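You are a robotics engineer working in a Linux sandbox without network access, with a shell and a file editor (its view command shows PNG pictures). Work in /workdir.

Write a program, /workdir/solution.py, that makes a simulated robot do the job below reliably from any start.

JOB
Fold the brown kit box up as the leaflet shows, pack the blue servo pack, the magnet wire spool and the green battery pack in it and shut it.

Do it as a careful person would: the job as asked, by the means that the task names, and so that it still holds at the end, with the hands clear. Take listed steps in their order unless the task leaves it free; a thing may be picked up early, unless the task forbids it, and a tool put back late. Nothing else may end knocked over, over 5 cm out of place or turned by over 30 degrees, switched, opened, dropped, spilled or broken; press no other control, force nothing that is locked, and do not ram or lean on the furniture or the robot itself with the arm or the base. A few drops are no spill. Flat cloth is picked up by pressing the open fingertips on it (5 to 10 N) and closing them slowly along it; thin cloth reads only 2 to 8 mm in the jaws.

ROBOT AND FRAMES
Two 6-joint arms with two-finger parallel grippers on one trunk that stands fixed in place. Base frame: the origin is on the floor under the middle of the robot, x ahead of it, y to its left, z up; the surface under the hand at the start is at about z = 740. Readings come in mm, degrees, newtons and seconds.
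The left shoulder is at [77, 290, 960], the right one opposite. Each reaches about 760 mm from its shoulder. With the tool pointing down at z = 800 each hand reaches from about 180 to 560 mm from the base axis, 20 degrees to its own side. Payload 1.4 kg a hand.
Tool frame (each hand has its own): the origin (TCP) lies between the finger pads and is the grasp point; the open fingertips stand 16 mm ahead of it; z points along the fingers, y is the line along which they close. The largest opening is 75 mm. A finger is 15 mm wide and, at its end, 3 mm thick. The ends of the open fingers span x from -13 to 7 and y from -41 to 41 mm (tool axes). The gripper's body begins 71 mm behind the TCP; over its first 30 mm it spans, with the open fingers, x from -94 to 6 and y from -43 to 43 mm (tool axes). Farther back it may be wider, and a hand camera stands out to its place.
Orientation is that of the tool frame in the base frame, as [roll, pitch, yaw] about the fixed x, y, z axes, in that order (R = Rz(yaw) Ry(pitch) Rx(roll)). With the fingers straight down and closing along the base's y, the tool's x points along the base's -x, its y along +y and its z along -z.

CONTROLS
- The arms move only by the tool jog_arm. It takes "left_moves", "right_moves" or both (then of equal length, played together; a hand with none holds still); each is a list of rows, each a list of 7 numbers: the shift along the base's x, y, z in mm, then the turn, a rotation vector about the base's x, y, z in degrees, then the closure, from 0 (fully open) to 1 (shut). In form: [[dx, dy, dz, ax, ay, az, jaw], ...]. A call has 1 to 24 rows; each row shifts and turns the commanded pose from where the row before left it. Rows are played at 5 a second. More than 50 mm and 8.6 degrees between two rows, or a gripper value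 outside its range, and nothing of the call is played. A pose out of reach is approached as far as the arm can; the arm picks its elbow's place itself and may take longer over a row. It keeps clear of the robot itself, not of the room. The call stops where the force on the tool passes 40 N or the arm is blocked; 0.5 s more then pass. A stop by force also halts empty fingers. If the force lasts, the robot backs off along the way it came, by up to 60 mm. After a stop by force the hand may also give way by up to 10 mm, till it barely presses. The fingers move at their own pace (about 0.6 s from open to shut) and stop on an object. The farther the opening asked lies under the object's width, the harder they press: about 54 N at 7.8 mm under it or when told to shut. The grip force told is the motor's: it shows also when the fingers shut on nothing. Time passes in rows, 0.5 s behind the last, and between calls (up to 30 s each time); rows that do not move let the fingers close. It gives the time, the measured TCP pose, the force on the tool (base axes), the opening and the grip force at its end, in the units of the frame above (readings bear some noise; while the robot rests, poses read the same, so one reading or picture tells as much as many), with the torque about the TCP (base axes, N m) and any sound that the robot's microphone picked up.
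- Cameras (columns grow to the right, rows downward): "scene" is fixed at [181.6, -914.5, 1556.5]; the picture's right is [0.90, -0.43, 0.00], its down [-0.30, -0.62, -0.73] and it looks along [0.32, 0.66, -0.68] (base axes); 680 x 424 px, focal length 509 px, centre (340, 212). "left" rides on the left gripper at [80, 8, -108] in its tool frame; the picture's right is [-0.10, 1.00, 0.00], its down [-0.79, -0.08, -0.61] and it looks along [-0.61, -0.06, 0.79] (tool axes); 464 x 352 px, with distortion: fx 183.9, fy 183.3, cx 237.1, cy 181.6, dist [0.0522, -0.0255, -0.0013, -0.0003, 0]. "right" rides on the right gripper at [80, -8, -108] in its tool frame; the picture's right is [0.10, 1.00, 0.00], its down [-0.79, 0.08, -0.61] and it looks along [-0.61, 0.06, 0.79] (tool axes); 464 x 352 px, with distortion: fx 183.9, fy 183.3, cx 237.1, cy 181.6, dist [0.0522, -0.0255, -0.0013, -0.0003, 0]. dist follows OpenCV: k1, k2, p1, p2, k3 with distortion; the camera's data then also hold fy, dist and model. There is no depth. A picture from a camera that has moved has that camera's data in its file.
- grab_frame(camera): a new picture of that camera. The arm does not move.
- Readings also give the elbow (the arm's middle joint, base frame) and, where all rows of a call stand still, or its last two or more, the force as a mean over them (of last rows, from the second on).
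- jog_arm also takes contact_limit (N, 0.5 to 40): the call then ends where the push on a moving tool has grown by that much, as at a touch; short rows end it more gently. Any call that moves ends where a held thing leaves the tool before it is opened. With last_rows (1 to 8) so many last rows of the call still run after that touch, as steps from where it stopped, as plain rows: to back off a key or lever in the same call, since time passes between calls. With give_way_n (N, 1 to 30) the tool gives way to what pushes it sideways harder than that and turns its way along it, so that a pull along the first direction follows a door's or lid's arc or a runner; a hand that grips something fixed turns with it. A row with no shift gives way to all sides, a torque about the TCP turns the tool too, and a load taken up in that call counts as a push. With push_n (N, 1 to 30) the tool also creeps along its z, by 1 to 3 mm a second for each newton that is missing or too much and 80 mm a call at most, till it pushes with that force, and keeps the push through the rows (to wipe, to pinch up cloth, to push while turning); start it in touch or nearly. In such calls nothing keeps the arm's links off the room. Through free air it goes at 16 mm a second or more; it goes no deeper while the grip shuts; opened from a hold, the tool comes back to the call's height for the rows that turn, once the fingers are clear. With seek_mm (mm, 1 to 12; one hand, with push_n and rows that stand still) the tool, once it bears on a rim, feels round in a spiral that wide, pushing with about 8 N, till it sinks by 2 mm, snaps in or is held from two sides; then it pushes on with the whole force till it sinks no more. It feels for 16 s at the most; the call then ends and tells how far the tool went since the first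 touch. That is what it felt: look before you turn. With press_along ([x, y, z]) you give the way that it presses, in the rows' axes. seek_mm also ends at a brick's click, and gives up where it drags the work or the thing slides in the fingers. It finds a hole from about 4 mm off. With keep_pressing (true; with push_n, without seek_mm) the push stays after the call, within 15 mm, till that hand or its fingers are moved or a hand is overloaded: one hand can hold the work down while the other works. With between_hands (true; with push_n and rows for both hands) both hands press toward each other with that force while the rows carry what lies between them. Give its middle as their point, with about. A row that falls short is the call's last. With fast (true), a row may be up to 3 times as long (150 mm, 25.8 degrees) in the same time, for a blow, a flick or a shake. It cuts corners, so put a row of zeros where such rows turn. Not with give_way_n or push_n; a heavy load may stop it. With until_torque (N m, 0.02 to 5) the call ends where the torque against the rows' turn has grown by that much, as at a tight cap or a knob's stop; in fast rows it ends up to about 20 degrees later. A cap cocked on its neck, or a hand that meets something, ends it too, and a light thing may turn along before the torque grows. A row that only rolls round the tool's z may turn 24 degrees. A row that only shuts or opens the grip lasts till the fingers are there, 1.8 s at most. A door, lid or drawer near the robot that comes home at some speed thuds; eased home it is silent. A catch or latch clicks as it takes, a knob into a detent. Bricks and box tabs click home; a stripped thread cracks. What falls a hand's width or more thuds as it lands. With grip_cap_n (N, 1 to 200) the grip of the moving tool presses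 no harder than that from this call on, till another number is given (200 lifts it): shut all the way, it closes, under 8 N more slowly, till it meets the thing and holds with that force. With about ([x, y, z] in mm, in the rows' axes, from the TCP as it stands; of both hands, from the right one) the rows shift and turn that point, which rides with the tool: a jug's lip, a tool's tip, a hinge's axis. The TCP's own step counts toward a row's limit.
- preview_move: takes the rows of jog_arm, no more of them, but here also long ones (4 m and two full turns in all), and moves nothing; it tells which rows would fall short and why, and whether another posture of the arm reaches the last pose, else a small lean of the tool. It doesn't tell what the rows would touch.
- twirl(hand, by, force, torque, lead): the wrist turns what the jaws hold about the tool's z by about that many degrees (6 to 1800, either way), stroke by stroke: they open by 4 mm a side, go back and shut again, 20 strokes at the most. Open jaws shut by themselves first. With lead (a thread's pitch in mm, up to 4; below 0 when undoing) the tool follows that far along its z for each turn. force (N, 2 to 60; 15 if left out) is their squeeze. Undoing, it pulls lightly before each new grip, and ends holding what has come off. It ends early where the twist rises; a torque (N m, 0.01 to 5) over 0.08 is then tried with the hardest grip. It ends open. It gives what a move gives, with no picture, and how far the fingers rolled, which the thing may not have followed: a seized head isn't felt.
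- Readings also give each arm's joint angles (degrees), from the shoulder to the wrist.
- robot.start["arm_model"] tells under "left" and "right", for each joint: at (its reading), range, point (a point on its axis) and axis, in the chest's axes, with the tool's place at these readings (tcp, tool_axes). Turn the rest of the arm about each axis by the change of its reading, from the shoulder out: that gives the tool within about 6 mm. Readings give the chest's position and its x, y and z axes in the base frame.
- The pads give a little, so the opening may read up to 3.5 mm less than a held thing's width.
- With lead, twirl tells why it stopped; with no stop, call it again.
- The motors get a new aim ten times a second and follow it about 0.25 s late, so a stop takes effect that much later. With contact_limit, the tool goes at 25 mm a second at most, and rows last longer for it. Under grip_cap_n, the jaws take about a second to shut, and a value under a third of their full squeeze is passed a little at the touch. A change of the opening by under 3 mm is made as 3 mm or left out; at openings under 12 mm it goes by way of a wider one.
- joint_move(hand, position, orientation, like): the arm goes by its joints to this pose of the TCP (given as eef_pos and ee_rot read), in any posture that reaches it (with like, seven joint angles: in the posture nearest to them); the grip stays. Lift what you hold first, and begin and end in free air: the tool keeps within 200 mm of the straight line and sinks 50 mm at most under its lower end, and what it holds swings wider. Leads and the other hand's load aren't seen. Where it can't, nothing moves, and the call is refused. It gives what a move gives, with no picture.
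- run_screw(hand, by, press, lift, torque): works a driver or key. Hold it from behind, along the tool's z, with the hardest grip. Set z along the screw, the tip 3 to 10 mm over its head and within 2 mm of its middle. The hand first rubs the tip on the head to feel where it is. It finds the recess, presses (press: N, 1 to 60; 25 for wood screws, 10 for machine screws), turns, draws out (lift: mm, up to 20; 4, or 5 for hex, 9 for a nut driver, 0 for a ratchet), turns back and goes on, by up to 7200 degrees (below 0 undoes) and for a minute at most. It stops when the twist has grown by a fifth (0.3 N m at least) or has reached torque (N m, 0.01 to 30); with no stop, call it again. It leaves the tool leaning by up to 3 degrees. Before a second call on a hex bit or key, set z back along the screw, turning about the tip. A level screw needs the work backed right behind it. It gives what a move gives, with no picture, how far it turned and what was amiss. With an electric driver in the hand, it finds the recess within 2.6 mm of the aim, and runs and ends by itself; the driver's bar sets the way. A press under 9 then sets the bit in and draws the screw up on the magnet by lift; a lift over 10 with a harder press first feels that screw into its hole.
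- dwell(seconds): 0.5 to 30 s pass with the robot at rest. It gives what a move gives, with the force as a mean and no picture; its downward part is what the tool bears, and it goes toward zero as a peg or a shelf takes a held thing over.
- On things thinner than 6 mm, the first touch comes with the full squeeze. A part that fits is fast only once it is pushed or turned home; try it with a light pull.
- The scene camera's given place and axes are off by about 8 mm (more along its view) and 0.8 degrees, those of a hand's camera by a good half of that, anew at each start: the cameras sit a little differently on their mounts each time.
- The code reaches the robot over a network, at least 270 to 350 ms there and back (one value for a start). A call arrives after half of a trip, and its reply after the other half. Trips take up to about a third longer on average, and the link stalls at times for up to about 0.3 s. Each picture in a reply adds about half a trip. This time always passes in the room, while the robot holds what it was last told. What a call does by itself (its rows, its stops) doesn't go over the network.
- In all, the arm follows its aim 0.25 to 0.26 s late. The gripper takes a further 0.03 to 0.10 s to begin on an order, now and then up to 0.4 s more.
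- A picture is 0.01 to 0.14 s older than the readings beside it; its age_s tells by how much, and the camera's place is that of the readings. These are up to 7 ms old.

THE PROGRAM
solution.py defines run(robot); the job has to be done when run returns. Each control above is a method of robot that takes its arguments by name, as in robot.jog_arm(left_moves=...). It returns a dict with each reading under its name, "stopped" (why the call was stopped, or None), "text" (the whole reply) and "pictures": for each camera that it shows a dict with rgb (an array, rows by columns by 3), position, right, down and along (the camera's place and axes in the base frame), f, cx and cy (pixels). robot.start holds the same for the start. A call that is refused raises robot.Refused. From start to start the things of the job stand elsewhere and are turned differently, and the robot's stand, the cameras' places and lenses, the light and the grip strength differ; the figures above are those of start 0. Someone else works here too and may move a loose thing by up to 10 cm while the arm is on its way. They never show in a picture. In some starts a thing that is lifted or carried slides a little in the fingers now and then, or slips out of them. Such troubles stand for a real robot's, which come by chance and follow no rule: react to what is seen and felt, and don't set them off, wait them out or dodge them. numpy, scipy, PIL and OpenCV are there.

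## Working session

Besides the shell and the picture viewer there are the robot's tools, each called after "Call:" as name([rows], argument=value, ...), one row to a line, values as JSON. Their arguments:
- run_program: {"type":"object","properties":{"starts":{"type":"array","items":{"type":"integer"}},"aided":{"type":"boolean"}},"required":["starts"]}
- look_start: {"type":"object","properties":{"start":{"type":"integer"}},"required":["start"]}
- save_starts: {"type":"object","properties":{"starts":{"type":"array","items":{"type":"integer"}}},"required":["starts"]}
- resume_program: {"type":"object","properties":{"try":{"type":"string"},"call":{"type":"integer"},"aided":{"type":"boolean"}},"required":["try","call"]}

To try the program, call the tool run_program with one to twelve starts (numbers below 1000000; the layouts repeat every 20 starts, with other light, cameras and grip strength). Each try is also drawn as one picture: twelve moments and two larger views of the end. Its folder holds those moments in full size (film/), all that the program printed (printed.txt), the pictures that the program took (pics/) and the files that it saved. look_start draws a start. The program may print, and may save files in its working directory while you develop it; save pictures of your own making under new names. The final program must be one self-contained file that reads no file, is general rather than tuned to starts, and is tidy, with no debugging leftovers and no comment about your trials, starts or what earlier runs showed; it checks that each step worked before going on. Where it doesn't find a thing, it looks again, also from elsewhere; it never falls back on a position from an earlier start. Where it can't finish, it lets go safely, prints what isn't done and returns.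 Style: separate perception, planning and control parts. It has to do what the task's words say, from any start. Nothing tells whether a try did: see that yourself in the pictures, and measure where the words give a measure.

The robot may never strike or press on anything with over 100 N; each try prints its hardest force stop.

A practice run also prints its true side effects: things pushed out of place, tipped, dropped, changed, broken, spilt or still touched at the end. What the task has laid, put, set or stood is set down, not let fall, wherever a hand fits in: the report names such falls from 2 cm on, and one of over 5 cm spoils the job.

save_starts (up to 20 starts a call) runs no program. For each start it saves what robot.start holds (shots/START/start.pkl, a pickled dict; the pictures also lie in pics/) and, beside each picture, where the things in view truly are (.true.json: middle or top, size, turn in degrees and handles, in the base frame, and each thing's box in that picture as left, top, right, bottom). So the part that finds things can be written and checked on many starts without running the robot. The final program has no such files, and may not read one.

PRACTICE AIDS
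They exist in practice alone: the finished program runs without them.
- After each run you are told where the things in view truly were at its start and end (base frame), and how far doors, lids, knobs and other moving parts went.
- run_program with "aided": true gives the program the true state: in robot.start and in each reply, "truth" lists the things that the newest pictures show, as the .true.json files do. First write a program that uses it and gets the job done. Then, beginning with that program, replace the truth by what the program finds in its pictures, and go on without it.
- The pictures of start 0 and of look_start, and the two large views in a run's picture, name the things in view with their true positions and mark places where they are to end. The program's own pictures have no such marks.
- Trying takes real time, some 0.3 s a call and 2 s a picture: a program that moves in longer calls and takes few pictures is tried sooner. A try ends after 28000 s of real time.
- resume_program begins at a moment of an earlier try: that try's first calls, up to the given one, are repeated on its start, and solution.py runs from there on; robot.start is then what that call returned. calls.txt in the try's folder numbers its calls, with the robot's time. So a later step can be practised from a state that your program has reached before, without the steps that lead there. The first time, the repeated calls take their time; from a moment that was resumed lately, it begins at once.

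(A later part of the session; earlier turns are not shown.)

```bash
cd /workdir && cat src/f2_hands.py
```

```text
# =====================================================================================================
# Control: strokes on the card and on the parts.  Each begins and ends with the hand in the air above them.
# =====================================================================================================

PRESS, INWARD = 17.0, 4.5
NO_CAP = 200


class Hands:
    def __init__(self, rig):
        self.rig = rig

    def press_down(self, arm, pose):
        arm.go(pose.raised(22)).move(pose.place, step=10).move(force=pose.push)
        self.rig.play()

    def withdraw(self, arm):
        arm.move(force=ZERO, torque=ZERO).shift(max(HOVER - arm.goal[2], 10) * Z)
        self.rig.play()

    def let_go(self, arm):
        """Open the jaws a little, wherever they are, and draw them up out of the work; a stretched arm is drawn in."""
        arm.take_up(None if arm.unsure else arm.command)
        inward = arm.frame.axes.T @ (SHOULDER[arm.hand] - arm.position)
        inward *= np.clip(15 - arm.chain.solve(arm.position, arm.axes)[1], 0, 30) / norm(inward)
        arm.jaws(arm.width + 16).wait(3).shift(inward / 3 - 20 * arm.attitude[:, 2], step=10)
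        arm.shift(inward + np.clip(HOVER + 15 - arm.goal[2], 20, 80) * Z, step=15)
        self.rig.play(grip_cap_n=NO_CAP)

    def plant(self, arm, pinch, values):
        """Set the inner fingertip down, and again with an allowance if it comes to stand too far off its spot; by a
        low flap, the outer one is set on the table.  Gives how far inside the crease it is aimed and stands."""
        c, (start, lean, gap), aim = pinch.crease, pinch.first, pinch.inside
        wide = min(gap + CARD * sin(start) + 10, FULL_GAP)
        for attempt in range(3):
            landing = c.pose(*values, aim, lean - 2 * pinch.low, wide)
            arm.go(landing.raised(max(arm.goal[2], 12))).go(landing.raised(12)).go(landing, step=6).wait(1)
            arm.move(force=-PRESS * Z, torque=6 * pinch.low * wide * c.along, rows=3)
            self.rig.play(grip_cap_n=16)
            inside = (c.spot - arm.tip) @ c.out
            if abs(inside - pinch.inside) < 4.5 or attempt == 2:
                return aim, float(np.clip(inside, pinch.inside - 6, pinch.inside + 6))
            aim += np.clip(0.8 * (pinch.inside - inside), -12, 12)
            arm.move(force=ZERO, torque=ZERO, rows=2)

    def pinch_up(self, arm, pinch, values):
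        def at(lean, gap, force=None):
            return c.pose(*values, aim, lean + slope * (1 - lean / 60), gap, force)

        rig, c = self.rig, pinch.crease
        aim, inside = self.plant(arm, pinch, values)
        pinch, push = Pinch(c, pinch.first[0], inside), -PRESS * Z - INWARD * c.out
        _, lean, gap = pinch.first
        slope = np.degrees(np.arcsin(arm.attitude[2, 1])) * np.sign(arm.attitude[:, 1] @ c.out) - lean
        arm.move(axes=at(lean, gap).axes, force=push, torque=5.5 * pinch.low * gap * c.along, rows=1)
        arm.jaws(gap - 6).move(point=at(lean, gap).point, rows=4)
        rig.play()
        arm.move(torque=-330 * c.along, rows=1)
        for _, lean, gap in pinch.lifting:
            arm.go(at(lean, gap, push), gap=max(gap - 12, 0), rows=1)
        arm.wait(1)
        rig.play(grip_cap_n=c.light_grip)
        if pinch.bending:
            for _, lean, gap in pinch.bending:
                arm.go(at(lean, gap, -(PRESS + 4) * Z - 6.5 * c.out), gap=min(gap - 2, arm.gap), rows=1)
            arm.wait(8)
            rig.play(grip_cap_n=c.firm_grip)
        gap = min(inside + max(c.length * cos(pinch.rest), 0) + 14, FULL_GAP)
        arm.go(at(lean * 0.8, max(arm.width + 7, gap - 15), -9 * Z), torque=ZERO, rows=3)
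        arm.go(at(6, gap).raised(8), rows=5).go(at(0, gap).raised(HOVER))
        rig.play(settle=True, grip_cap_n=NO_CAP)

    def tow(self, arm, tow, values):
        rig, frame = self.rig, arm.frame
        goal = Frame(tow.goal.origin + (frame.origin - tow.start.origin) * Z, tow.goal.yaw)
        astride = tow.grip(*values, False)
        arm.go(astride.raised(HOVER)).go(astride, step=14).go(tow.grip(*values), rows=3).wait(3)
        rig.play(grip_cap_n=22)
        for share in np.linspace(0, 1, int(frame.apart(goal) / 10) + 3)[1:]:
            arm.frame = frame.toward(goal, share)
            arm.go(tow.grip(*values), rows=1)
        arm.wait(3).go(astride, rows=3).wait(1).go(astride.raised(HOVER))
        rig.play(settle=True, grip_cap_n=22)
        return goal

    def fold_ear(self, arm, ear, values, wall, start):
        """Take an ear between the fingers, turn it far past square, and bring it back.  Tells whether it stayed
        between them."""
        def at(angle, wall=86.0, gap=0.0):
            return ear.pose(*values, angle, wall, gap)

        rig, astride, angle = self.rig, ear.astride(*values, start, wall), max(float(values[1]), start)
        arm.go(astride.raised(60)).go(astride, step=14)
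        arm.go(at((start + angle) / 2, 86, astride.gap / 3), rows=2).go(at(angle), rows=2).wait(3)
        rig.play(grip_cap_n=25)
        if arm.width > CARD / 3:
            for angle in np.linspace(angle, EAR_OVERFOLD, int((EAR_OVERFOLD - angle) / 7.5) + 2)[1:]:
                arm.go(at(angle), rows=1)
            arm.wait(4)
            for angle in np.linspace(EAR_OVERFOLD, 90, 10)[1:]:
                arm.go(at(angle), rows=1)
            rig.play()
        held = arm.width > CARD / 3
        arm.go(at(angle, 85, 26), rows=2).wait(1).go(at(angle, 87, 26).raised(HOVER))
        rig.play(settle=True, grip_cap_n=NO_CAP)
        return held

    def follow(self, arm, poses, **options):
        """Pass through poses against springy card, adding to their force what it takes to keep up with them."""
        extra = ZERO
        for pose in poses:
            for _ in range(3):
                arm.go(pose, force=pose.push + extra, rows=2)
                self.rig.play(**options)
                miss = (pose.place - arm.tip) * vec(0, 1, 1)
                extra = np.clip(extra + 0.09 * miss, (0, -4, -8), (0, 3.5, 3.5))
                if norm(miss) < 8:
                    break

    def peel_front(self, arm, stroke, values):
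        """Bend the flat front wall up by the inner wall's edge, far enough for that to stay off the table.  The
        fingertip slides up to the edge as its push on the table is eased."""
        landing, touching = stroke.ready(values), stroke.pose(values, 0)
        arm.go(landing.raised(14)).go(landing, step=6).move(force=-4 * Z, rows=2)
        arm.go(touching, force=touching.push - 10 * Z, rows=4).go(touching, force=touching.push - 2 * Z, rows=8)
        self.rig.play(grip_cap_n=NO_CAP)
        for pose in stroke.path(values):
            arm.go(pose, rows=1)
        arm.wait(2).go(stroke.pose(values, 32, 20), step=12).go(stroke.pose(values, 24, 30).raised(HOVER))
        self.rig.play(settle=True)

    def raise_front(self, arm, stroke, values):
        beside = stroke.ready(values)
        arm.go(beside.raised(beside.place[2] + 20)).go(beside, step=8)
        self.follow(arm, stroke.path(values), grip_cap_n=20)
        for wall in (76, 64, 52, 40):
            arm.go(stroke.pose(values, wall, (90 - wall) / 3), rows=1)
        arm.shift(35 * Z)
        self.rig.play(settle=True, grip_cap_n=NO_CAP)

    def hook_front(self, arm, stroke, values):
        """Tells whether the inner wall was between the fingers."""
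        rig, last = self.rig, stroke.astride(values)
        arm.go(stroke.ready(values)).go(last, step=10).move(gap=0, rows=3).wait(3)
        rig.play(grip_cap_n=26)
        held = arm.width > CARD / 3
        if held:
            for pose in stroke.path(values):
                arm.go(pose, torque=-20 * pose.push[2] * X, rows=1)
            arm.wait(4)
            rig.play()
            last = stroke.pose(values, 22, 88, 42)
            arm.go(last, gap=0, torque=ZERO, rows=10)
        arm.go(last, rows=3).wait(1).go(last.backed(45), step=15)
        rig.play(settle=True, grip_cap_n=26)
        return held

    def tuck_front(self, arm, stroke, values):
        """Tells whether the tabs may have gone into their slots."""
        rig = self.rig
        arm.go(stroke.ready(values), step=12)
        self.follow(arm, stroke.path(values), grip_cap_n=30)
        arm.jaws(0).wait(3)
        rig.play()
        squeezed = 2 * CARD < arm.width < 5 * CARD
        if squeezed:
            self.press_home(arm, stroke, values)
        arm.jaws(40).move(force=ZERO, rows=2)
        for pose in stroke.parting(values):
            arm.go(pose, step=15)
        rig.play(settle=True, grip_cap_n=NO_CAP)
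        return squeezed

    def press_home(self, arm, stroke, values):
        """Bear down on the ridge with the hand's heel.  The tabs click home as the jaws ease their hold."""
        rig = self.rig
        arm.go(stroke.pressing(values, 0), rows=8)
        for force in (32, 34, 34):
            clicks = rig.clicks
            arm.go(stroke.pressing(values, force), rows=9).wait(3)
            rig.play(grip_cap_n=8)
            arm.jaws(14).wait(3)
            rig.play()
            if rig.clicks > clicks:
                return
            arm.go(stroke.pressing(values, 8), rows=4).wait(2)

    def lift_lid(self, arm, stroke, values):
        """Lift the lid by its flap, far enough for it to stay off the table."""
        rig, astride = self.rig, stroke.astride(values)
        arm.go(astride, step=14).go(stroke.pose(values, stroke.start), rows=3).wait(3)
        rig.play(grip_cap_n=18)
        for angle in np.arange(stroke.end, stroke.start, -4)[::-1]:
            arm.go(stroke.pose(values, angle), rows=1)
        arm.wait(2)
        for angle in np.arange(stroke.end, 21, -6):
            arm.go(stroke.pose(values, angle), force=ZERO, rows=1)
        rig.play()
        arm.jaws(60).wait(3).shift(50 * Z)
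        rig.play(settle=True, grip_cap_n=NO_CAP)

    def push_lid(self, arm, stroke, values):
        arm.go(stroke.ready(values), step=15)
        for pose in stroke.path(values):
            arm.go(pose, step=14)
        self.rig.play(grip_cap_n=NO_CAP)

    def release_lid(self, arm, stroke, values, end):
        """Let the lid come back slowly from where it was pushed to."""
        for angle in np.arange(stroke.end, end, -7):
            arm.go(stroke.pose(values, angle), force=ZERO)
        clear = stroke.pose(values, end, 20)
        arm.go(clear).go(clear.backed(70))
        self.rig.play(settle=True)

    def raise_lid(self, arm, stroke, values):
        self.push_lid(arm, stroke, values)
        self.release_lid(arm, stroke, values, 46)

    def shut_lid(self, arm, stroke, values):
        """Tells whether the flap was led in and the lid pressed home."""
        rig = self.rig
        self.push_lid(arm, stroke, values)
        arm.go(stroke.pose(values, stroke.end, gap=68), rows=6).go(stroke.tucking(values, stroke.end), rows=3)
        self.follow(arm, [stroke.tucking(values, angle) for angle in (142, 146, 150, 154, 158, 161, 164, 167, 169)])
        _, ahead, height = arm.tip
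        if ahead > 70 or height > 68:
            arm.go(stroke.tucking(values, 150), rows=4).go(stroke.tucking(values, stroke.end), rows=4)
            self.release_lid(arm, stroke, values, 90)
            return False
        arm.go(stroke.pressing(values, 173, 4), rows=5).go(stroke.pressing(values, 180, 5), rows=4).wait(2)
        rig.play()
        arm.move(force=Y - 10 * Z).wait(3)
        rig.play()
        arm.move(force=ZERO).shift(12 * Z).shift(70 * Z)
        rig.play(settle=True)
        return True

    def pick_up(self, arm, part, pose, span):
        """Tells whether the part is in the jaws; the arm's frame is the part's."""
        rig, sink = self.rig, (pose.gap - span) / 2 * abs(pose.axes[2, 1])
        arm.go(pose.raised(40)).go(pose, step=10).wait(1)
        rig.play()
        if arm.tip[2] < pose.place[2] + 11:
            arm.jaws(0).shift(-sink * Z, rows=4).wait(3)
            rig.play(grip_cap_n=45)
        if not span - 6 < arm.width < span + 4 or arm.gap:
            arm.jaws(pose.gap).wait(3).go(pose.raised(HOVER))
            rig.play(settle=True)
            return False
        arm.load = (part.outline()[0] - pose.place) @ pose.axes + pose.point
        arm.shift(20 * Z, step=10)
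        rig.play()
        return True

    def set_down(self, arm, pose):
        arm.go(pose.raised(max(arm.goal[2], 18))).go(pose.raised(18), step=18).go(pose, step=6).move(force=-2.5 * Z).wait(2)
        self.rig.play()
        arm.load = NOTHING
        arm.move(force=ZERO).wait(3).go(pose.raised(HOVER + 10), step=18)
        self.rig.play(settle=True)
```

View /workdir/runs/073_start12/film.png

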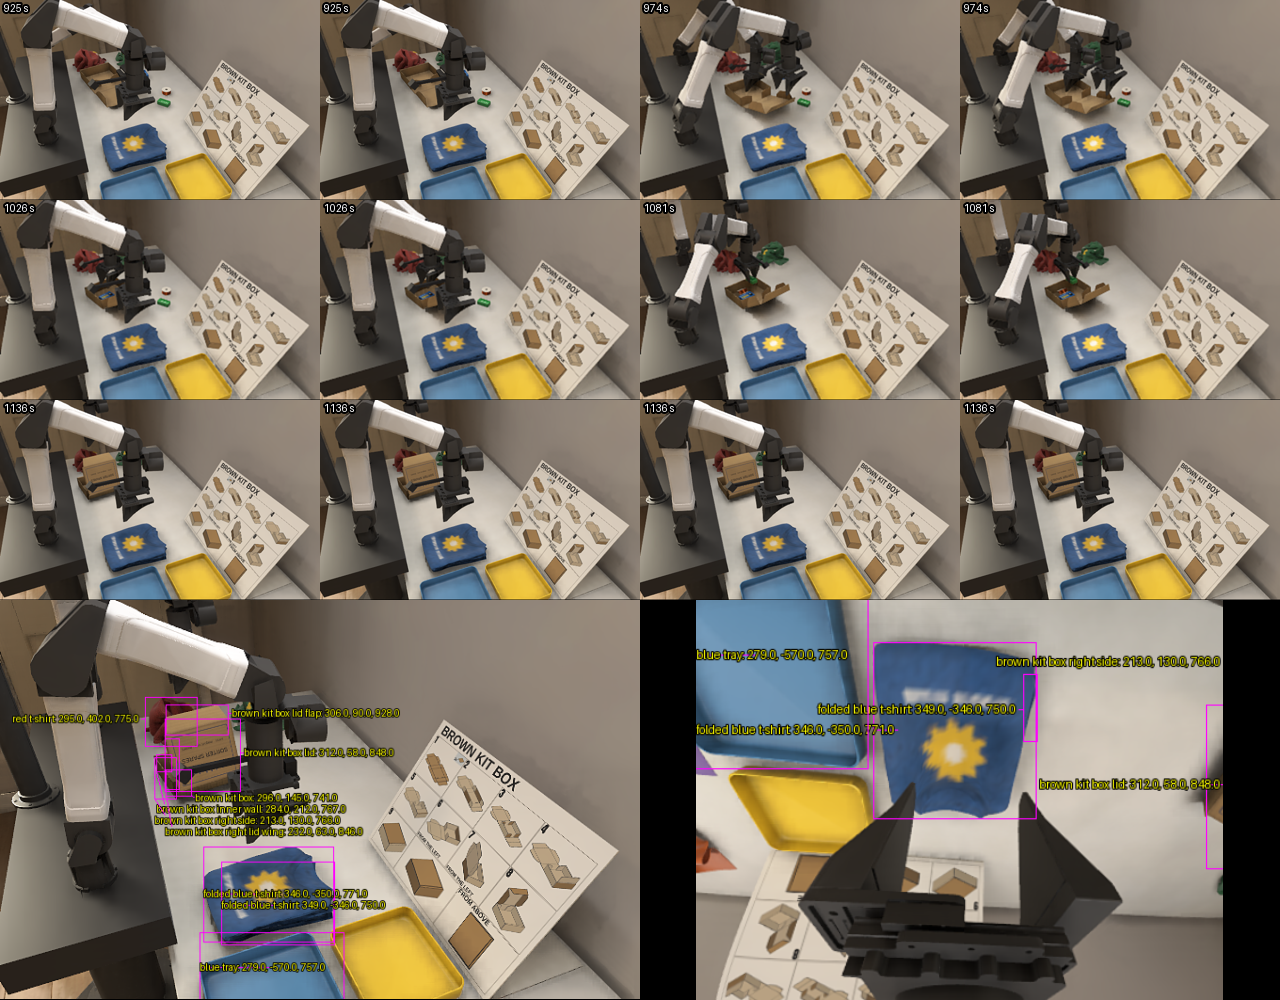

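```bash
cd /workdir && cat dev/lv.py | head -50; ls runs/073_start12 runs/073_start12/pics; wc runs/073_start12/out.txt; cat runs/073_start12/printed.txt | tail -5; python dev/lv.py 073 12 | cut -c1-220 | head -150
```

```text
"""compact log view: lv.py RUN START [from_call [to_call]] ; merges a stroke with the next see line"""
import sys,re,glob
d=glob.glob('/workdir/runs/%03d_start%s*'%(int(sys.argv[1]),sys.argv[2]))[0]; a=int(sys.argv[3]) if sys.argv[3:] else 0; b=int(sys.argv[4]) if sys.argv[4:] else 1e9
out=[""]
for l in open(d+'/out.txt'):
    l=l.rstrip(); m=re.match(r'(\d+)/(\d+) +(.*)',l)
    if not m: out.append(l); continue
    n,t,s=int(m[1]),m[2],m[3]
    if not a<=n<=b: continue
    if s.startswith('see'):
        k=re.match(r'see (\w) m(\S+) (\S+)(?: z\S+)? (T\S+)? ?(.*)',s)
        txt=k[5].strip(); bad=k[3]=='NONE' or float(k[2].split('/')[0])<.7
        if k[3]!='NONE' and k[4]:
            e=[float(u)-float(v) for u,v in zip(k[3][1:-1].split(','),k[4][2:-1].split(','))]
            if max(abs(e[0]),abs(e[1]))>22 or abs(e[2])>4: bad=True
        if txt or bad: out[-1]+=' |%s%s %s'%(k[1],(' m'+k[2]+' '+k[3]+(k[4] or '')) if bad else '',re.sub(r'\([23]\)','',txt))
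    elif s.startswith('plant'): out[-1]+=' <'+re.sub(r'[a-z]+ |F.*|n1 ','',s).strip()+'>'
    elif re.match(r'[lr] g\[',s):
        if len(sys.argv)>5: out.append('%d %s'%(n,re.sub(r'\.(?=[ \]])|(?<=\[) +','',re.sub(' +',' ',s))))
    elif s.startswith('survey'): out.append('%d %s'%(n,s.split('[')[0]))
    else: out.append('%d %s'%(n,s.replace('room ','r').replace('PINCH_UP','P')))
print('\n'.join(o[:170] for o in out))
runs/073_start12:
base.txt
calls.txt
film
film.png
log.pkl
out.txt
pics
printed.txt
snap_5.pkl
snap_6.pkl
snap_7.pkl
snap_8.pkl
snap_9.pkl
snapfrom.txt
solution.py

runs/073_start12/pics:
461_left.json
461_left.png
463_left.json
463_left.png
467_left.json
467_left.png
469_left.json
469_left.png
473_right.json
473_right.png
479_right.json
479_right.png
481_right.json
481_right.png
485_right.json
485_right.png
487_right.json
487_right.png
492_left.json
492_left.png
497_left.json
497_left.png
501_left.json
501_left.png
504_right.json
504_right.png
506_right.json
506_right.png
511_right.json
511_right.png
514_right.json
514_right.png
517_right.json
517_right.png
524_right.json
524_right.png
527_right.json
527_right.png
529_right.json
529_right.png
546_right.json
546_right.png
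549_scene.json
549_scene.png
  74  981 6088 runs/073_start12/out.txt

snap /workdir/runs/071_start12/snap_4.pkl 0.4161245154965741 ['stopped', 'text', 'time_s', 'left_eef_pos', 'left_ee_rot', 'left_contact_force', 'left_ft_torque', 'left_gr
404 station (317,229,11) -> (318,47,21) -24>16 2s |l flap 40(6)
406 TOW  l ['far side', (90.0), 180] -0 0 r24 |l flap 40(6) |l flap 37(5)
412 PRESS_DOWN  l 10 -1 9 2 17 7 r14 |r flap 32/31
416 LIFT_LID  r 0 -1 -2 r24 |r bw 18/18 flap 38/41
423 RAISE_LID  r 0 3 -6 r20
425 RELEASE_LID  r 0 3 -6 r20 46 |r m0.97/79 NONET(328,53,21) bw 34/37(10) |r bw 33/35
431 == snapshot 5
434 parts l magn - T(606,-34,-57) blue (544,163,-92) T(551,172,88) gree - T(555,-120,129)
434 PICK_UP blue servo pack l [180, 0] -2 -0 1 -0 2 2 r12 44
439 SET_DOWN  l [180, 0] -2 -0 1 -0 2 2 r12
442 parts l blue (-30,-26,-178)in T(-27,-25,2)
442 == snapshot 6
445 parts r magn (606,-46,14) T(606,-34,-57) gree - T(555,-120,129)
447 parts r magn (605,-38,-93) T(606,-34,-57) gree (548,-128,-55) T(555,-120,129)
447 PICK_UP magnet wire spool r [0, 0] 33 -0 25 -2 -0 8 r10 48
452 SET_DOWN  r [0, 0] 33 -0 25 -2 -0 8 r10
455 parts r magn - T(-18,23,-1)z765
455 == snapshot 7
458 parts r gree (548,-131,-53) T(555,-120,129)
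458 PICK_UP green battery pack r [0, 0] 10 -2 -0 -0 2 2 r12 32
464 SET_DOWN  r [0, 0] 10 -2 -0 -0 2 2 r12
467 parts r gree (37,15,-87)in T(36,10,-88)
467 == snapshot 8
469 SHUT_LID  r 0 -14 -11 r24 |r m0.81/116 (279,140,99)T(296,145,10) bw 56/72(7) lid 47/57(9) flap 52/32(8)
486 FAILED shutting the lid the box was lost from view
486 LETGO
487 == snapshot 9
489 end wt=86 fw=89 iw=93 nfe=90 flap=34 fs=89 ns=89 fwg=97 lid=52 nwg=97 cpu 16
```

```bash
cd /workdir && cat runs/073_start12/out.txt | cut -c1-260 | sed -n 3,80p; tail -25 runs/073_start12/calls.txt | cut -c1-200
```

```text
406/931  see l m0.94/78 (316,229,11) z-0 T(323,232,12) flap 40(6)
406/931 TOW  l ['far side', (90.0), 180] -0 0 room 24
410/945  see l m0.98/109 (317,47,21) z+2 T(327,51,22) flap 40(6)
412/951  see l m0.90/125 (317,47,21) z+2 T(327,51,22) flap 37(5)
412/951 PRESS_DOWN  l 10 -1 9 2 17 7 room 14
416/958  see r m0.99/101 (317,45,21) z+3 T(327,52,22) flap 32/31(3)
416/958 LIFT_LID  r 0 -1 -2 room 24
421/974  see r m0.98/105 (318,46,20) z+1 T(327,53,21) bw 18/18(2) flap 38/41(2)
423/978  see r m0.92/85 (315,46,20) z+1 T(327,53,21) 
423/978 RAISE_LID  r 0 3 -6 room 20
425/986     r g[  3. -45. 164.] e[-3.  0. -4.] F[-4. -2.  0.] w0/0 lid=16 flap=41 nwg=97 bw=90 fwg=98 fbe=90
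425/986 RELEASE_LID  r 0 3 -6 room 20 46
426/990     r g[  -5. -267.  158.] e[-0.  0.  3.] F[-1.  0. -1.] w0/0 flap=41 fbe=85 nbe=86 bw=37 lid=2 nwg=97
427/990  see r m0.97/79 NONE T(328,53,21) bw 34/37(10)
429/995  see r m0.95/94 (318,48,20) z+6 T(328,53,21) bw 33/35(2)
431/1001 == snapshot 5
434/1010  parts l magn - T(606,-34,-57) blue (544,163,-92) T(551,172,88) gree - T(555,-120,129)
434/1010 PICK_UP blue servo pack l [180, 0] -2 -0 1 -0 2 2 room 12 44
435/1013     l g[4. 0. 4.] e[2. 3. 5.] F[ 0. -1.  3.] w68/68 flap=41 fbe=85 nwg=97 fwg=97
436/1015     l g[4. 0. 4.] e[2. 3. 3.] F[-1. -1.  4.] w44/0 flap=41 fbe=85 nwg=97 fwg=97
437/1017     l g[ 4.  0. 24.] e[  1.  -4. -10.] F[-0.  1. -2.] w44/0 flap=41 fbe=85 nwg=97 fwg=97
439/1020  see l m0.98/140 (320,49,20) z+1 T(329,53,21) 
439/1020 SET_DOWN  l [180, 0] -2 -0 1 -0 2 2 room 12
440/1023     l g[-4.  2.  4.] e[1. 0. 3.] F[-0.  2.  6.] w44/53 nbe=86 bw=34 fbe=85
441/1026     l g[-4.  2. 82.] e[ 2.  2. -1.] F[-0.  1. -2.] w54/53 nbe=86 bw=34 fbe=85 nwg=97
442/1026  parts l blue (-30,-26,-178)in T(-27,-25,2)
442/1026 == snapshot 6
445/1035  parts r magn (606,-46,14) T(606,-34,-57) gree - T(555,-120,129)
447/1039  parts r magn (605,-38,-93) T(606,-34,-57) gree (548,-128,-55) T(555,-120,129)
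447/1039 PICK_UP magnet wire spool r [0, 0] 33 -0 25 -2 -0 8 room 10 48
448/1042     r g[1. 0. 4.] e[-1. -1.  3.] F[-2. -1.  4.] w72/72 fwg=97 fbe=85 bw=34 flap=41
449/1044     r g[1. 0. 4.] e[ 1. -0.  3.] F[ 1. -0.  5.] w46/0 fwg=97 fbe=85 bw=34 flap=41
450/1045     r g[ 1.  0. 24.] e[ 3. -0. -4.] F[ 4.  1. -4.] w46/0 fwg=97 fbe=85 bw=34 flap=41
452/1049  see r m0.71/68 (318,54,20) z+5 T(329,53,21) 
452/1049 SET_DOWN  r [0, 0] 33 -0 25 -2 -0 8 room 10
453/1053     r g[-1. -0.  4.] e[5. 2. 7.] F[-0. -0.  6.] w46/57 nbe=86 bw=34 fbe=85
454/1056     r g[-1. -0. 82.] e[ 4. -2.  3.] F[ 0.  1. -2.] w57/57 nbe=86 fbe=85 bw=34
455/1056  parts r magn - T(-18,23,-1)z765
455/1056 == snapshot 7
458/1066  parts r gree (548,-131,-53) T(555,-120,129)
458/1066 PICK_UP green battery pack r [0, 0] 10 -2 -0 -0 2 2 room 12 32
459/1069     r g[-2.  0.  5.] e[-5. -0.  1.] F[-0.  1.  2.] w57/56 fwg=97 flap=41 fbe=85 bw=34 nwg=97 nbe=86
460/1071     r g[-2.  0.  5.] e[-5.  0.  2.] F[0. 5. 5.] w32/0 fwg=97 flap=41 fbe=85 bw=34 nwg=97 nbe=86
461/1072     r g[-2.  0. 25.] e[-4. -1. -6.] F[-0.  1. -3.] w32/0 fwg=97 flap=41 fbe=85 bw=34 nwg=97 nbe=86
464/1081  see r m0.76/71 (320,53,20) z+2 T(329,53,21) 
464/1081 SET_DOWN  r [0, 0] 10 -2 -0 -0 2 2 room 12
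465/1084     r g[-2.  2.  4.] e[3. 4. 1.] F[1. 0. 7.] w32/41 fbe=85 bw=34 nbe=86
466/1088     r g[-2.  2. 82.] e[ 3. -0.  0.] F[ 1.  0. -2.] w42/41 fbe=85 bw=34 nbe=86
467/1088  parts r gree (37,15,-87)in T(36,10,-88)
467/1088 == snapshot 8
469/1093  see r m0.99/111 (318,48,20) z-0 T(329,53,21) 
469/1093 SHUT_LID  r 0 -14 -11 room 24
471/1102     r g[-14.  -7. 115.] e[-3. -5. -7.] F[-1. -2.  2.] w0/0 lid=8 nwg=97 fwg=97 bw=90 flap=41 nbe=90 fbe=90
472/1106     r g[-14.  61. 130.] e[ 0. -3. -2.] F[-5. -4.  2.] w66/67 lid=30 nwg=97 flap=41 fwg=97 bw=90 nbe=90 fbe=90
473/1107     r g[-14.  64. 115.] e[1. 1. 0.] F[-4. -3.  1.] w64/64 lid=39 nwg=97 bw=90 fwg=97 flap=41 nbe=90 fbe=90
474/1108     r g[-14.  62. 101.] e[1. 2. 2.] F[-4. -3.  2.] w60/60 lid=47 bw=90 nwg=97 nbe=90 fwg=97 fbe=90 flap=41
475/1109     r g[-14.  60.  89.] e[1. 2. 2.] F[-4. -4.  2.] w58/57 lid=53 bw=90 nwg=97 nbe=90 fbe=90 fwg=97 flap=41
476/1111     r g[-14.  56.  78.] e[1. 4. 1.] F[-4. -4.  2.] w54/54 lid=64 bw=90 nbe=90 nwg=97 fbe=90 fwg=97 flap=41
477/1112     r g[-14.  55.  70.] e[0. 3. 1.] F[-4. -4.  3.] w54/53 lid=73 bw=90 nbe=90 fbe=90 nwg=97 fwg=97 flap=41
478/1113     r g[-14.  56.  63.] e[-0.  1. -0.] F[-5. -5.  2.] w54/53 lid=87 bw=88 nbe=90 fbe=90 nwg=97 fwg=97 flap=40
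479/1114     r g[-14.  56.  55.] e[-0.  0.  6.] F[-3. -5.  5.] w54/53 lid=88 bw=87 nbe=89 fbe=89 nwg=97 fwg=97 flap=37
480/1116     r g[-14.  56.  50.] e[ 0.  1. 11.] F[-3. -3.  6.] w54/53 lid=89 bw=87 nbe=89 fbe=89 nwg=97 fwg=97 flap=33
481/1117     r g[-14.  56.  50.] e[ 1.  1. 11.] F[-2. -2.  8.] w54/53 lid=89 bw=87 nbe=89 fbe=89 nwg=97 fwg=97 flap=33
482/1118     r g[-14.  56.  50.] e[ 0.  1. 10.] F[-3. -4.  8.] w54/53 lid=89 bw=87 nbe=89 fbe=89 nwg=97 fwg=97 flap=30
483/1121     r g[-14.  25.  52.] e[ -5. -12.   1.] F[ 0. -3. 12.] w60/60 bw=91 lid=86 nbe=90 fbe=91 nwg=97 fwg=97
484/1123     r g[-14.  25.  52.] e[ -6. -11.  -0.] F[-1. -5. 13.] w60/60 bw=91 lid=86 nbe=90 fbe=91 nwg=97 fwg=97
485/1125     r g[-14.  25. 134.] e[ 1. -2.  1.] F[ 0. -1. -3.] w60/60 lid=57 flap=32 nwg=97 fwg=97 bw=72 nbe=88 fbe=88
486/1125  see r m0.81/116 (279,140,99) z+5 T(296,145,10) bw 56/72(7) lid 47/57(9) flap 52/32(8)
486/1125 FAILED shutting the lid the box was lost from view
486/1125 LETGO
487/1131 == snapshot 9
489/1136 end wt=86 fw=89 iw=93 nfe=90 flap=34 fs=89 ns=89 fwg=97 lid=52 nwg=97 cpu 16
465 1084.5 s jog_arm
466 1087.5 s jog_arm
467 1087.8 s grab_frame
468 1093.4 s jog_arm
469 1093.7 s grab_frame
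470 1099.6 s jog_arm
471 1102.5 s jog_arm
472 1105.7 s jog_arm
473 1106.9 s jog_arm
474 1108.1 s jog_arm
475 1109.3 s jog_arm
476 1110.6 s jog_arm
477 1111.8 s jog_arm
478 1113.0 s jog_arm
479 1114.2 s jog_arm
480 1115.6 s jog_arm
481 1116.8 s jog_arm
482 1118.0 s jog_arm
483 1121.0 s jog_arm
484 1122.7 s jog_arm
485 1125.1 s jog_arm
486 1125.4 s grab_frame
487 1131.1 s jog_arm
488 1135.6 s jog_arm
489 1135.9 s grab_frame
```

```bash
cd /workdir && cat dev/hook.py; cat dev/rp.py
```

```text
"""development wrapper: builds the program from src/, logs, and compares with the truth"""
import sys,glob,pickle,time,traceback
exec(''.join(open(f).read() for f in sorted(glob.glob('/workdir/src/*.py'))))
np.set_printoptions(precision=1,suppress=True,linewidth=220)
def tname(n):
    n=n.replace('brown kit box','').strip()
    return {'':'floor','lid flap':'flap'}.get(n,n.replace('left','far').replace('right','near').replace('lid wing','wing'))
SHORT=dict(zip(PANEL_NAMES,'floor fw wt iw bw lid flap fs ffe fbe fwg ns nfe nbe nwg'.split()))
TIME_UP=1400
class TimeUp(BaseException): pass
class Spy:
    def __init__(s,robot):
        s.robot=robot; s.start=robot.start; s.Refused=robot.Refused; s.T={}; s.log=[]; s.n=0; s.time=0; s.take('start',{},robot.start)
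    def take(s,k,kw,r):
        s.seen={tname(t['name']):t for t in r.get('truth',[])}; s.T.update(s.seen); s.log.append((k,kw,r)); s.time=r.get('time_s',s.time)
        ex=[(a,v) for a,v in r.items() if not any(a.endswith(x) for x in ['_pos','_rot','_force','_torque','_width',' angles','_elbow','position','axes',' force']) and a not in ('text','truth','pictures','time_s','arm_model') and v is not None and 'joints allow' not in a and 'so far' not in a and 'left the tool' not in str(v)]
        if ex and k in('jog_arm','joint_move','dwell') and not r.get('stopped'): P('NOTE',str(ex)[:130])
        return r
    def __getattr__(s,k):
        def f(**kw):
            if s.time>TIME_UP: raise TimeUp()
            s.n+=1; return s.take(k,kw,getattr(s.robot,k)(**kw))
        return f
    def frame(s):
        b=s.T.get('floor'); return b and Frame(vec(*b['centre'][:2],740),wrap(b['yaw']+180))
SPY=JOB=None; VERBOSE=set(); STACK=[]; BASEN=0
def P(*a): print('%d/%.0f'%(SPY.n+BASEN,SPY.time) if SPY else '',*a)
def F(f): return '(%.0f,%.0f,%.0f)'%(*f.origin[:2],f.yaw)
def truth(names=None): return ' '.join('%s=%.0f'%(SHORT[n],t['now']) for n,t in SPY.seen.items() if 'now' in t and abs(t['now'])>1.5 and (names is None or n in names))
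def tpart(p,inbox):
    t=SPY.T.get(p.name)
    if not t: return ''
    f=Frame(vec(*t['centre']),t.get('yaw',0)); return F(SPY.frame().relative(f) if inbox else f)+('' if t['centre'][2]<758 else 'z%.0f'%t['centre'][2])
def patch_(cls,name,after=None,before=None):
    f=getattr(cls,name) if cls else globals()[name]
    def g(*a,**k):
        ctx=before(*a,**k) if before else None; STACK.append(name); t=time.process_time()
        try: r=f(*a,**k)
        finally: STACK.pop()
        if after: after(r,ctx,time.process_time()-t,*a,**k)
        return r
    setattr(cls,name,g) if cls else globals().__setitem__(name,g)
def _see(r,d0,t,w,hand):
    s=LAST[0]; tf=SPY.frame(); tr=lambda n:SPY.seen.get(n,{}).get('now')
    folds=' '.join('%s %.0f%s(%.0f)'%(SHORT[n],w.angles[k],'' if tr(n) is None else '/%.0f'%tr(n),w.doubts[k]) for k,n in enumerate(PANEL_NAMES) if d0[k]>KNOWN or (tr(n) is not None and abs(tr(n)-w.angles[k])>7))
    P(' see',hand[0],'m%.2f/%.0f'%(s.match,s.support),'NONE' if r is None else F(w.frame)+' z%+.0f'%(r.origin[2]-740),'T'+F(tf) if tf else '',folds)
LAST=[None]
patch_(BoxFit,'solve',lambda r,*a,**k:LAST.__setitem__(0,r if LAST[0] is None or r.match>=LAST[0].match else LAST[0]))
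patch_(Watch,'see_box',_see,lambda w,h:(LAST.__setitem__(0,None),w.doubts.copy())[1])
patch_(Watch,'survey',lambda r,c,t,w,*a:P('survey',r,F(w.frame),'T'+F(SPY.frame()) if SPY.frame() else '',[(p.name[:4],F(f)) for p,f in w.places.items()],[c.offsets for c in w.chains.values()],'%.0fs'%t))
patch_(Watch,'see_parts',lambda r,c,t,w,h,ps:P(' parts',h[0],' '.join('%s %s T%s'%(p.name[:4],(F(w.packed[p])+'in' if p in w.packed else F(r[p])) if p in r else '-',tpart(p,p in w.packed)) for p in ps)))
patch_(None,'choose_station',lambda r,c,t,site,o,steps,later=():r and P('station',F(site.frame),'->',F(r),'%.0f>%.0f'%tuple(rate_stations(site,steps,vec(*[(*f.origin[:2],f.yaw) for f in (site.frame,r)]))),'%.0fs'%t))
CH=[None]
patch_(None,'choose',lambda r,*a,**k:CH.__setitem__(0,r)); patch_(None,'plan_carry',lambda r,*a,**k:CH.__setitem__(0,r[1]))
patch_(Job,'let_go',None,lambda j:P('LETGO'))
def _stroke(name):
    def before(h,arm,*a):
        st=CH[0]; P(name.upper(),getattr(getattr(a[0],'crease',a[0]),'panel',getattr(a[0],'name','')) if a else '',arm.hand[0],' '.join('%.0f'%v if np.ndim(v)==0 and not isinstance(v,tuple) else str([getattr(u,'panel',np.round(u) if isinstance(u,float) else u) for u in v]).replace('np.float64','') for v in st.values) if st else '','room %.0f'%st.room if st else '',*['%.0f'%x for x in a[2:] if isinstance(x,(float,bool,np.bool_,int))])
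    patch_(Hands,name,None,before)
for n in vars(Hands).copy():
    if n not in('withdraw','push_lid','let_go','plant','follow') and n[0]!='_': _stroke(n)
def _play(r,arms,t,rig,*a,**k):
    if VERBOSE&set(STACK) and 'travel' not in STACK:
        for x in arms: P('    %s g%s e%s F%s w%.0f/%.0f'%(x.hand[0],x.goal.round(0),(x.tip-x.goal).round(0),x.felt.round(0),x.width,x.gap),truth(WATCHED))
WATCHED=None
patch_(Rig,'play',_play,lambda rig,*a,**k:[x for x in rig.arms.values() if x.rows]); patch_(Rig,'travel')
def snapshot(tag):
    w,rig=JOB.watch,JOB.rig; rb=w.robot; w.robot=rig.robot=None
    import copy
    st=dict(n=SPY.n+BASEN,T=SPY.T,cams={h:(c.chain.offsets,c.mount.place,c.mount.axes,c.stated.place,c.stated.axes) for h,c in w.cameras.items()},pal={h:vars(p) for h,p in w.palettes.items()},
        frame=vars(w.frame),drift=w.drift,angles=w.angles.copy(),doubts=w.doubts.copy(),clutter=w.clutter[0].distance<0,places={p.name:vars(f) for p,f in w.places.items()},packed={p.name:vars(f) for p,f in w.packed.items()},
        arms={h:dict(lag_up=a.lag_up,lag_down=a.lag_down,command=a.command,gap=a.gap,rest=a in JOB.resting) for h,a in rig.arms.items()},reading={k:v for k,v in rig.reading.items() if k!='pictures'},
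        latest={h:{k:v for k,v in vars(p).items() if k!='eye'} for h,p in w.latest.items()})
    w.robot=rig.robot=rb; pickle.dump(st,open('snap_%s.pkl'%tag,'wb')); P('== snapshot',tag)
def restore(robot,path):
    global BASEN
    st=pickle.load(open(path,'rb')); BASEN=st['n']; SPY.T={**st['T'],**SPY.T}
    HandCamera.__init__=lambda s,hand,start:(setattr(s,'hand',hand),setattr(s,'chain',Chain(hand,st['cams'][hand][0])),setattr(s,'mount',Eye(*st['cams'][hand][1:3])),setattr(s,'stated',Eye(*st['cams'][hand][3:])))[0]
    robot.start={**st['reading'],**robot.start}; job=Job(robot); w=job.watch
    w.palettes={h:Palette(**p) for h,p in st['pal'].items()}; w.frame=Frame(**st['frame']); w.drift,w.angles,w.doubts=st['drift'],st['angles'],st['doubts']; w.clutter=[Slab(st['clutter'],CLUTTER_HEIGHT)]
    w.places={p:Frame(**st['places'][p.name]) for p in PARTS if p.name in st['places']}
    w.packed={p:Frame(**st['packed'][p.name]) for p in PARTS if p.name in st.get('packed',{})}
    for h,d in st['latest'].items(): w.latest[h]=p=Picture.__new__(Picture); vars(p).update(d)
    for h,d in st['arms'].items():
        a=job.rig[h]; a.take_up(d['command']); a.lag_up,a.lag_down,a.gap=d['lag_up'],d['lag_down'],d['gap']; a.frame=w.frame
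        if d['rest']: job.resting.add(a)
    return job
def steps_from(job,first=0,last=99):
    for k,st in list(enumerate(job.steps()))[first:last]:
        try: job.persist(*st[1:]); job.rest(*job.holding)
        except Failed as e:
            P('FAILED',st[0],e); job.let_go()
            if k<3: raise
        snapshot(str(k))
    job.rest(*job.rig.arms.values()); SPY.grab_frame(camera='scene')
_Stopped=Stopped.__init__
def _st(s,*a): _Stopped(s,*a); P('STOP',str(a)[:110])
Stopped.__init__=_st
def wrapped(f,snap=None):
    def run(robot):
        global SPY,JOB
        sys.stdout=open('out.txt','w',buffering=1); SPY=Spy(robot)
        try: JOB=restore(SPY,snap(robot) if callable(snap) else snap) if snap else Job(SPY); f(JOB)
        except (Stopped,Failed,TimeUp) as e: P('ABORT',repr(e)[:300])
        except Exception: P('CRASH',traceback.format_exc()[-1500:])
        finally:
            P('end',truth(),'cpu %.0f'%time.process_time()); pickle.dump(SPY.log,open('log.pkl','wb'))
    return run
patch_(Hands,'plant',lambda r,n,t,h,arm,p,v:P('  plant want %.0f aim %.0f got %.0f n%d F%s'%(p.inside,*r,SPY.n-n,arm.felt.round(0))),lambda *a:SPY.n)

def find_snap(pattern):
    def f(robot):
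        c=[(abs(pickle.load(open(p,'rb'))['reading']['time_s']-robot.start.get('time_s',0))+norm(vec(*pickle.load(open(p,'rb'))['reading']['left_eef_pos'])-robot.start.get('left_eef_pos',0))/50,p) for p in glob.glob('/workdir/runs/'+pattern)]
        d,p=min(c); print('snap',p,d,list(robot.start)); open('base.txt','w').write(str(pickle.load(open(p,'rb'))['n'])); open('snapfrom.txt','w').write(p); return p
    return f

NT={}
def lim(n,k):
    def f(*a):
        NT[n]=NT.get(n,0)+1
        if NT[n]>k: raise Failed('enough')
    patch_(Hands,n,None,f)
"""rp.py RUN START a b [panels]: per call, the calibrated fingertip in the true box frame;  rp.py RUN START pics i j k: contact sheet"""
import sys; sys.path.insert(0,'/workdir/dev')
from data import *
d=glob.glob('/workdir/runs/%03d_start%s'%(int(sys.argv[1]),sys.argv[2]))[0]; log=pickle.load(open(d+'/log.pkl','rb'))
SHORT=dict(zip(PANEL_NAMES,'floor fw wt iw bw lid flap fs ffe fbe fwg ns nfe nbe nwg'.split()))
base=0
if os.path.exists(d+'/base.txt'): base=int(open(d+'/base.txt').read())
if sys.argv[3]=='pics':
    ims=[]
    for i in map(int,sys.argv[4:]):
        k,kw,r=log[i-base]; cam,data=list(r['pictures'].items())[0]; im=np.asarray(data['rgb'],np.uint8)[...,::-1]
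        im=im[::-1,::-1].copy() if cam!='scene' else cv2.resize(im[60:320,70:413],(464,352)); cv2.putText(im,'%d %s'%(i,cam),(4,18),0,.55,(0,255,255),2); ims.append(im)
    grid(ims,min(3,len(ims))); sys.exit()
sn=sorted(glob.glob(d+'/snap_*.pkl')); off={h:pickle.load(open(sn[0],'rb'))['cams'][h][0] for h in HANDS} if sn else pickle.load(open(d+'/off.pkl','rb'))
a,b=map(int,sys.argv[3:5]); W=sys.argv[5].split(',') if sys.argv[5:] else []; T={}
for i,(k,kw,r) in enumerate(log):
    seen={tname(t['name']):t for t in r.get('truth',[])}; T.update(seen)
    if not a<=i+base<=b: continue
    f=T['floor']; f=Frame(vec(*f['centre'][:2],740),wrap(f['yaw']+180)); s='%d %s'%(i+base,k[:4]+' '+kw.get('camera',''))
    for h in HANDS:
        if kw.get(h+'_moves'):
            q=Chain(h).joints(*read_pose(r,h)); p,ax=Chain(h,off[h]).tcp(q); A=f.axes.T@ax
            w=r[h+'_gripper_width']; s+='%s n%d %s%s z%s w%.0f/%.0f G%.0f F%s'%(h[0],len(kw[h+'_moves']),f.from_base(p+ax@(FINGERTIP-w/2*Y)).round(0),f.from_base(p+ax@(FINGERTIP+w/2*Y)).round(0),np.degrees(np.arcsin(A[:2,2])).round(0),w,75*(1-kw[h+'_moves'][-1][6]),r[h+'_finger_force'],(f.axes.T@vec(*r[h+'_contact_force'])).round(0))
    if k=='jog_arm': print(re.sub(r'\[ ','[',re.sub(' +',' ',s.replace('jog_','').replace('. ',' ').replace('.]',']'))),'(%.0f,%.0f,%.0f)'%(*f.origin[:2],f.yaw),*['%s=%.0f'%(SHORT[n],t['now']) for n,t in seen.items() if SHORT.get(n) in W and 'now' in t],r.get('heard') or '',(r.get('stopped') or '')[11:60])
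```

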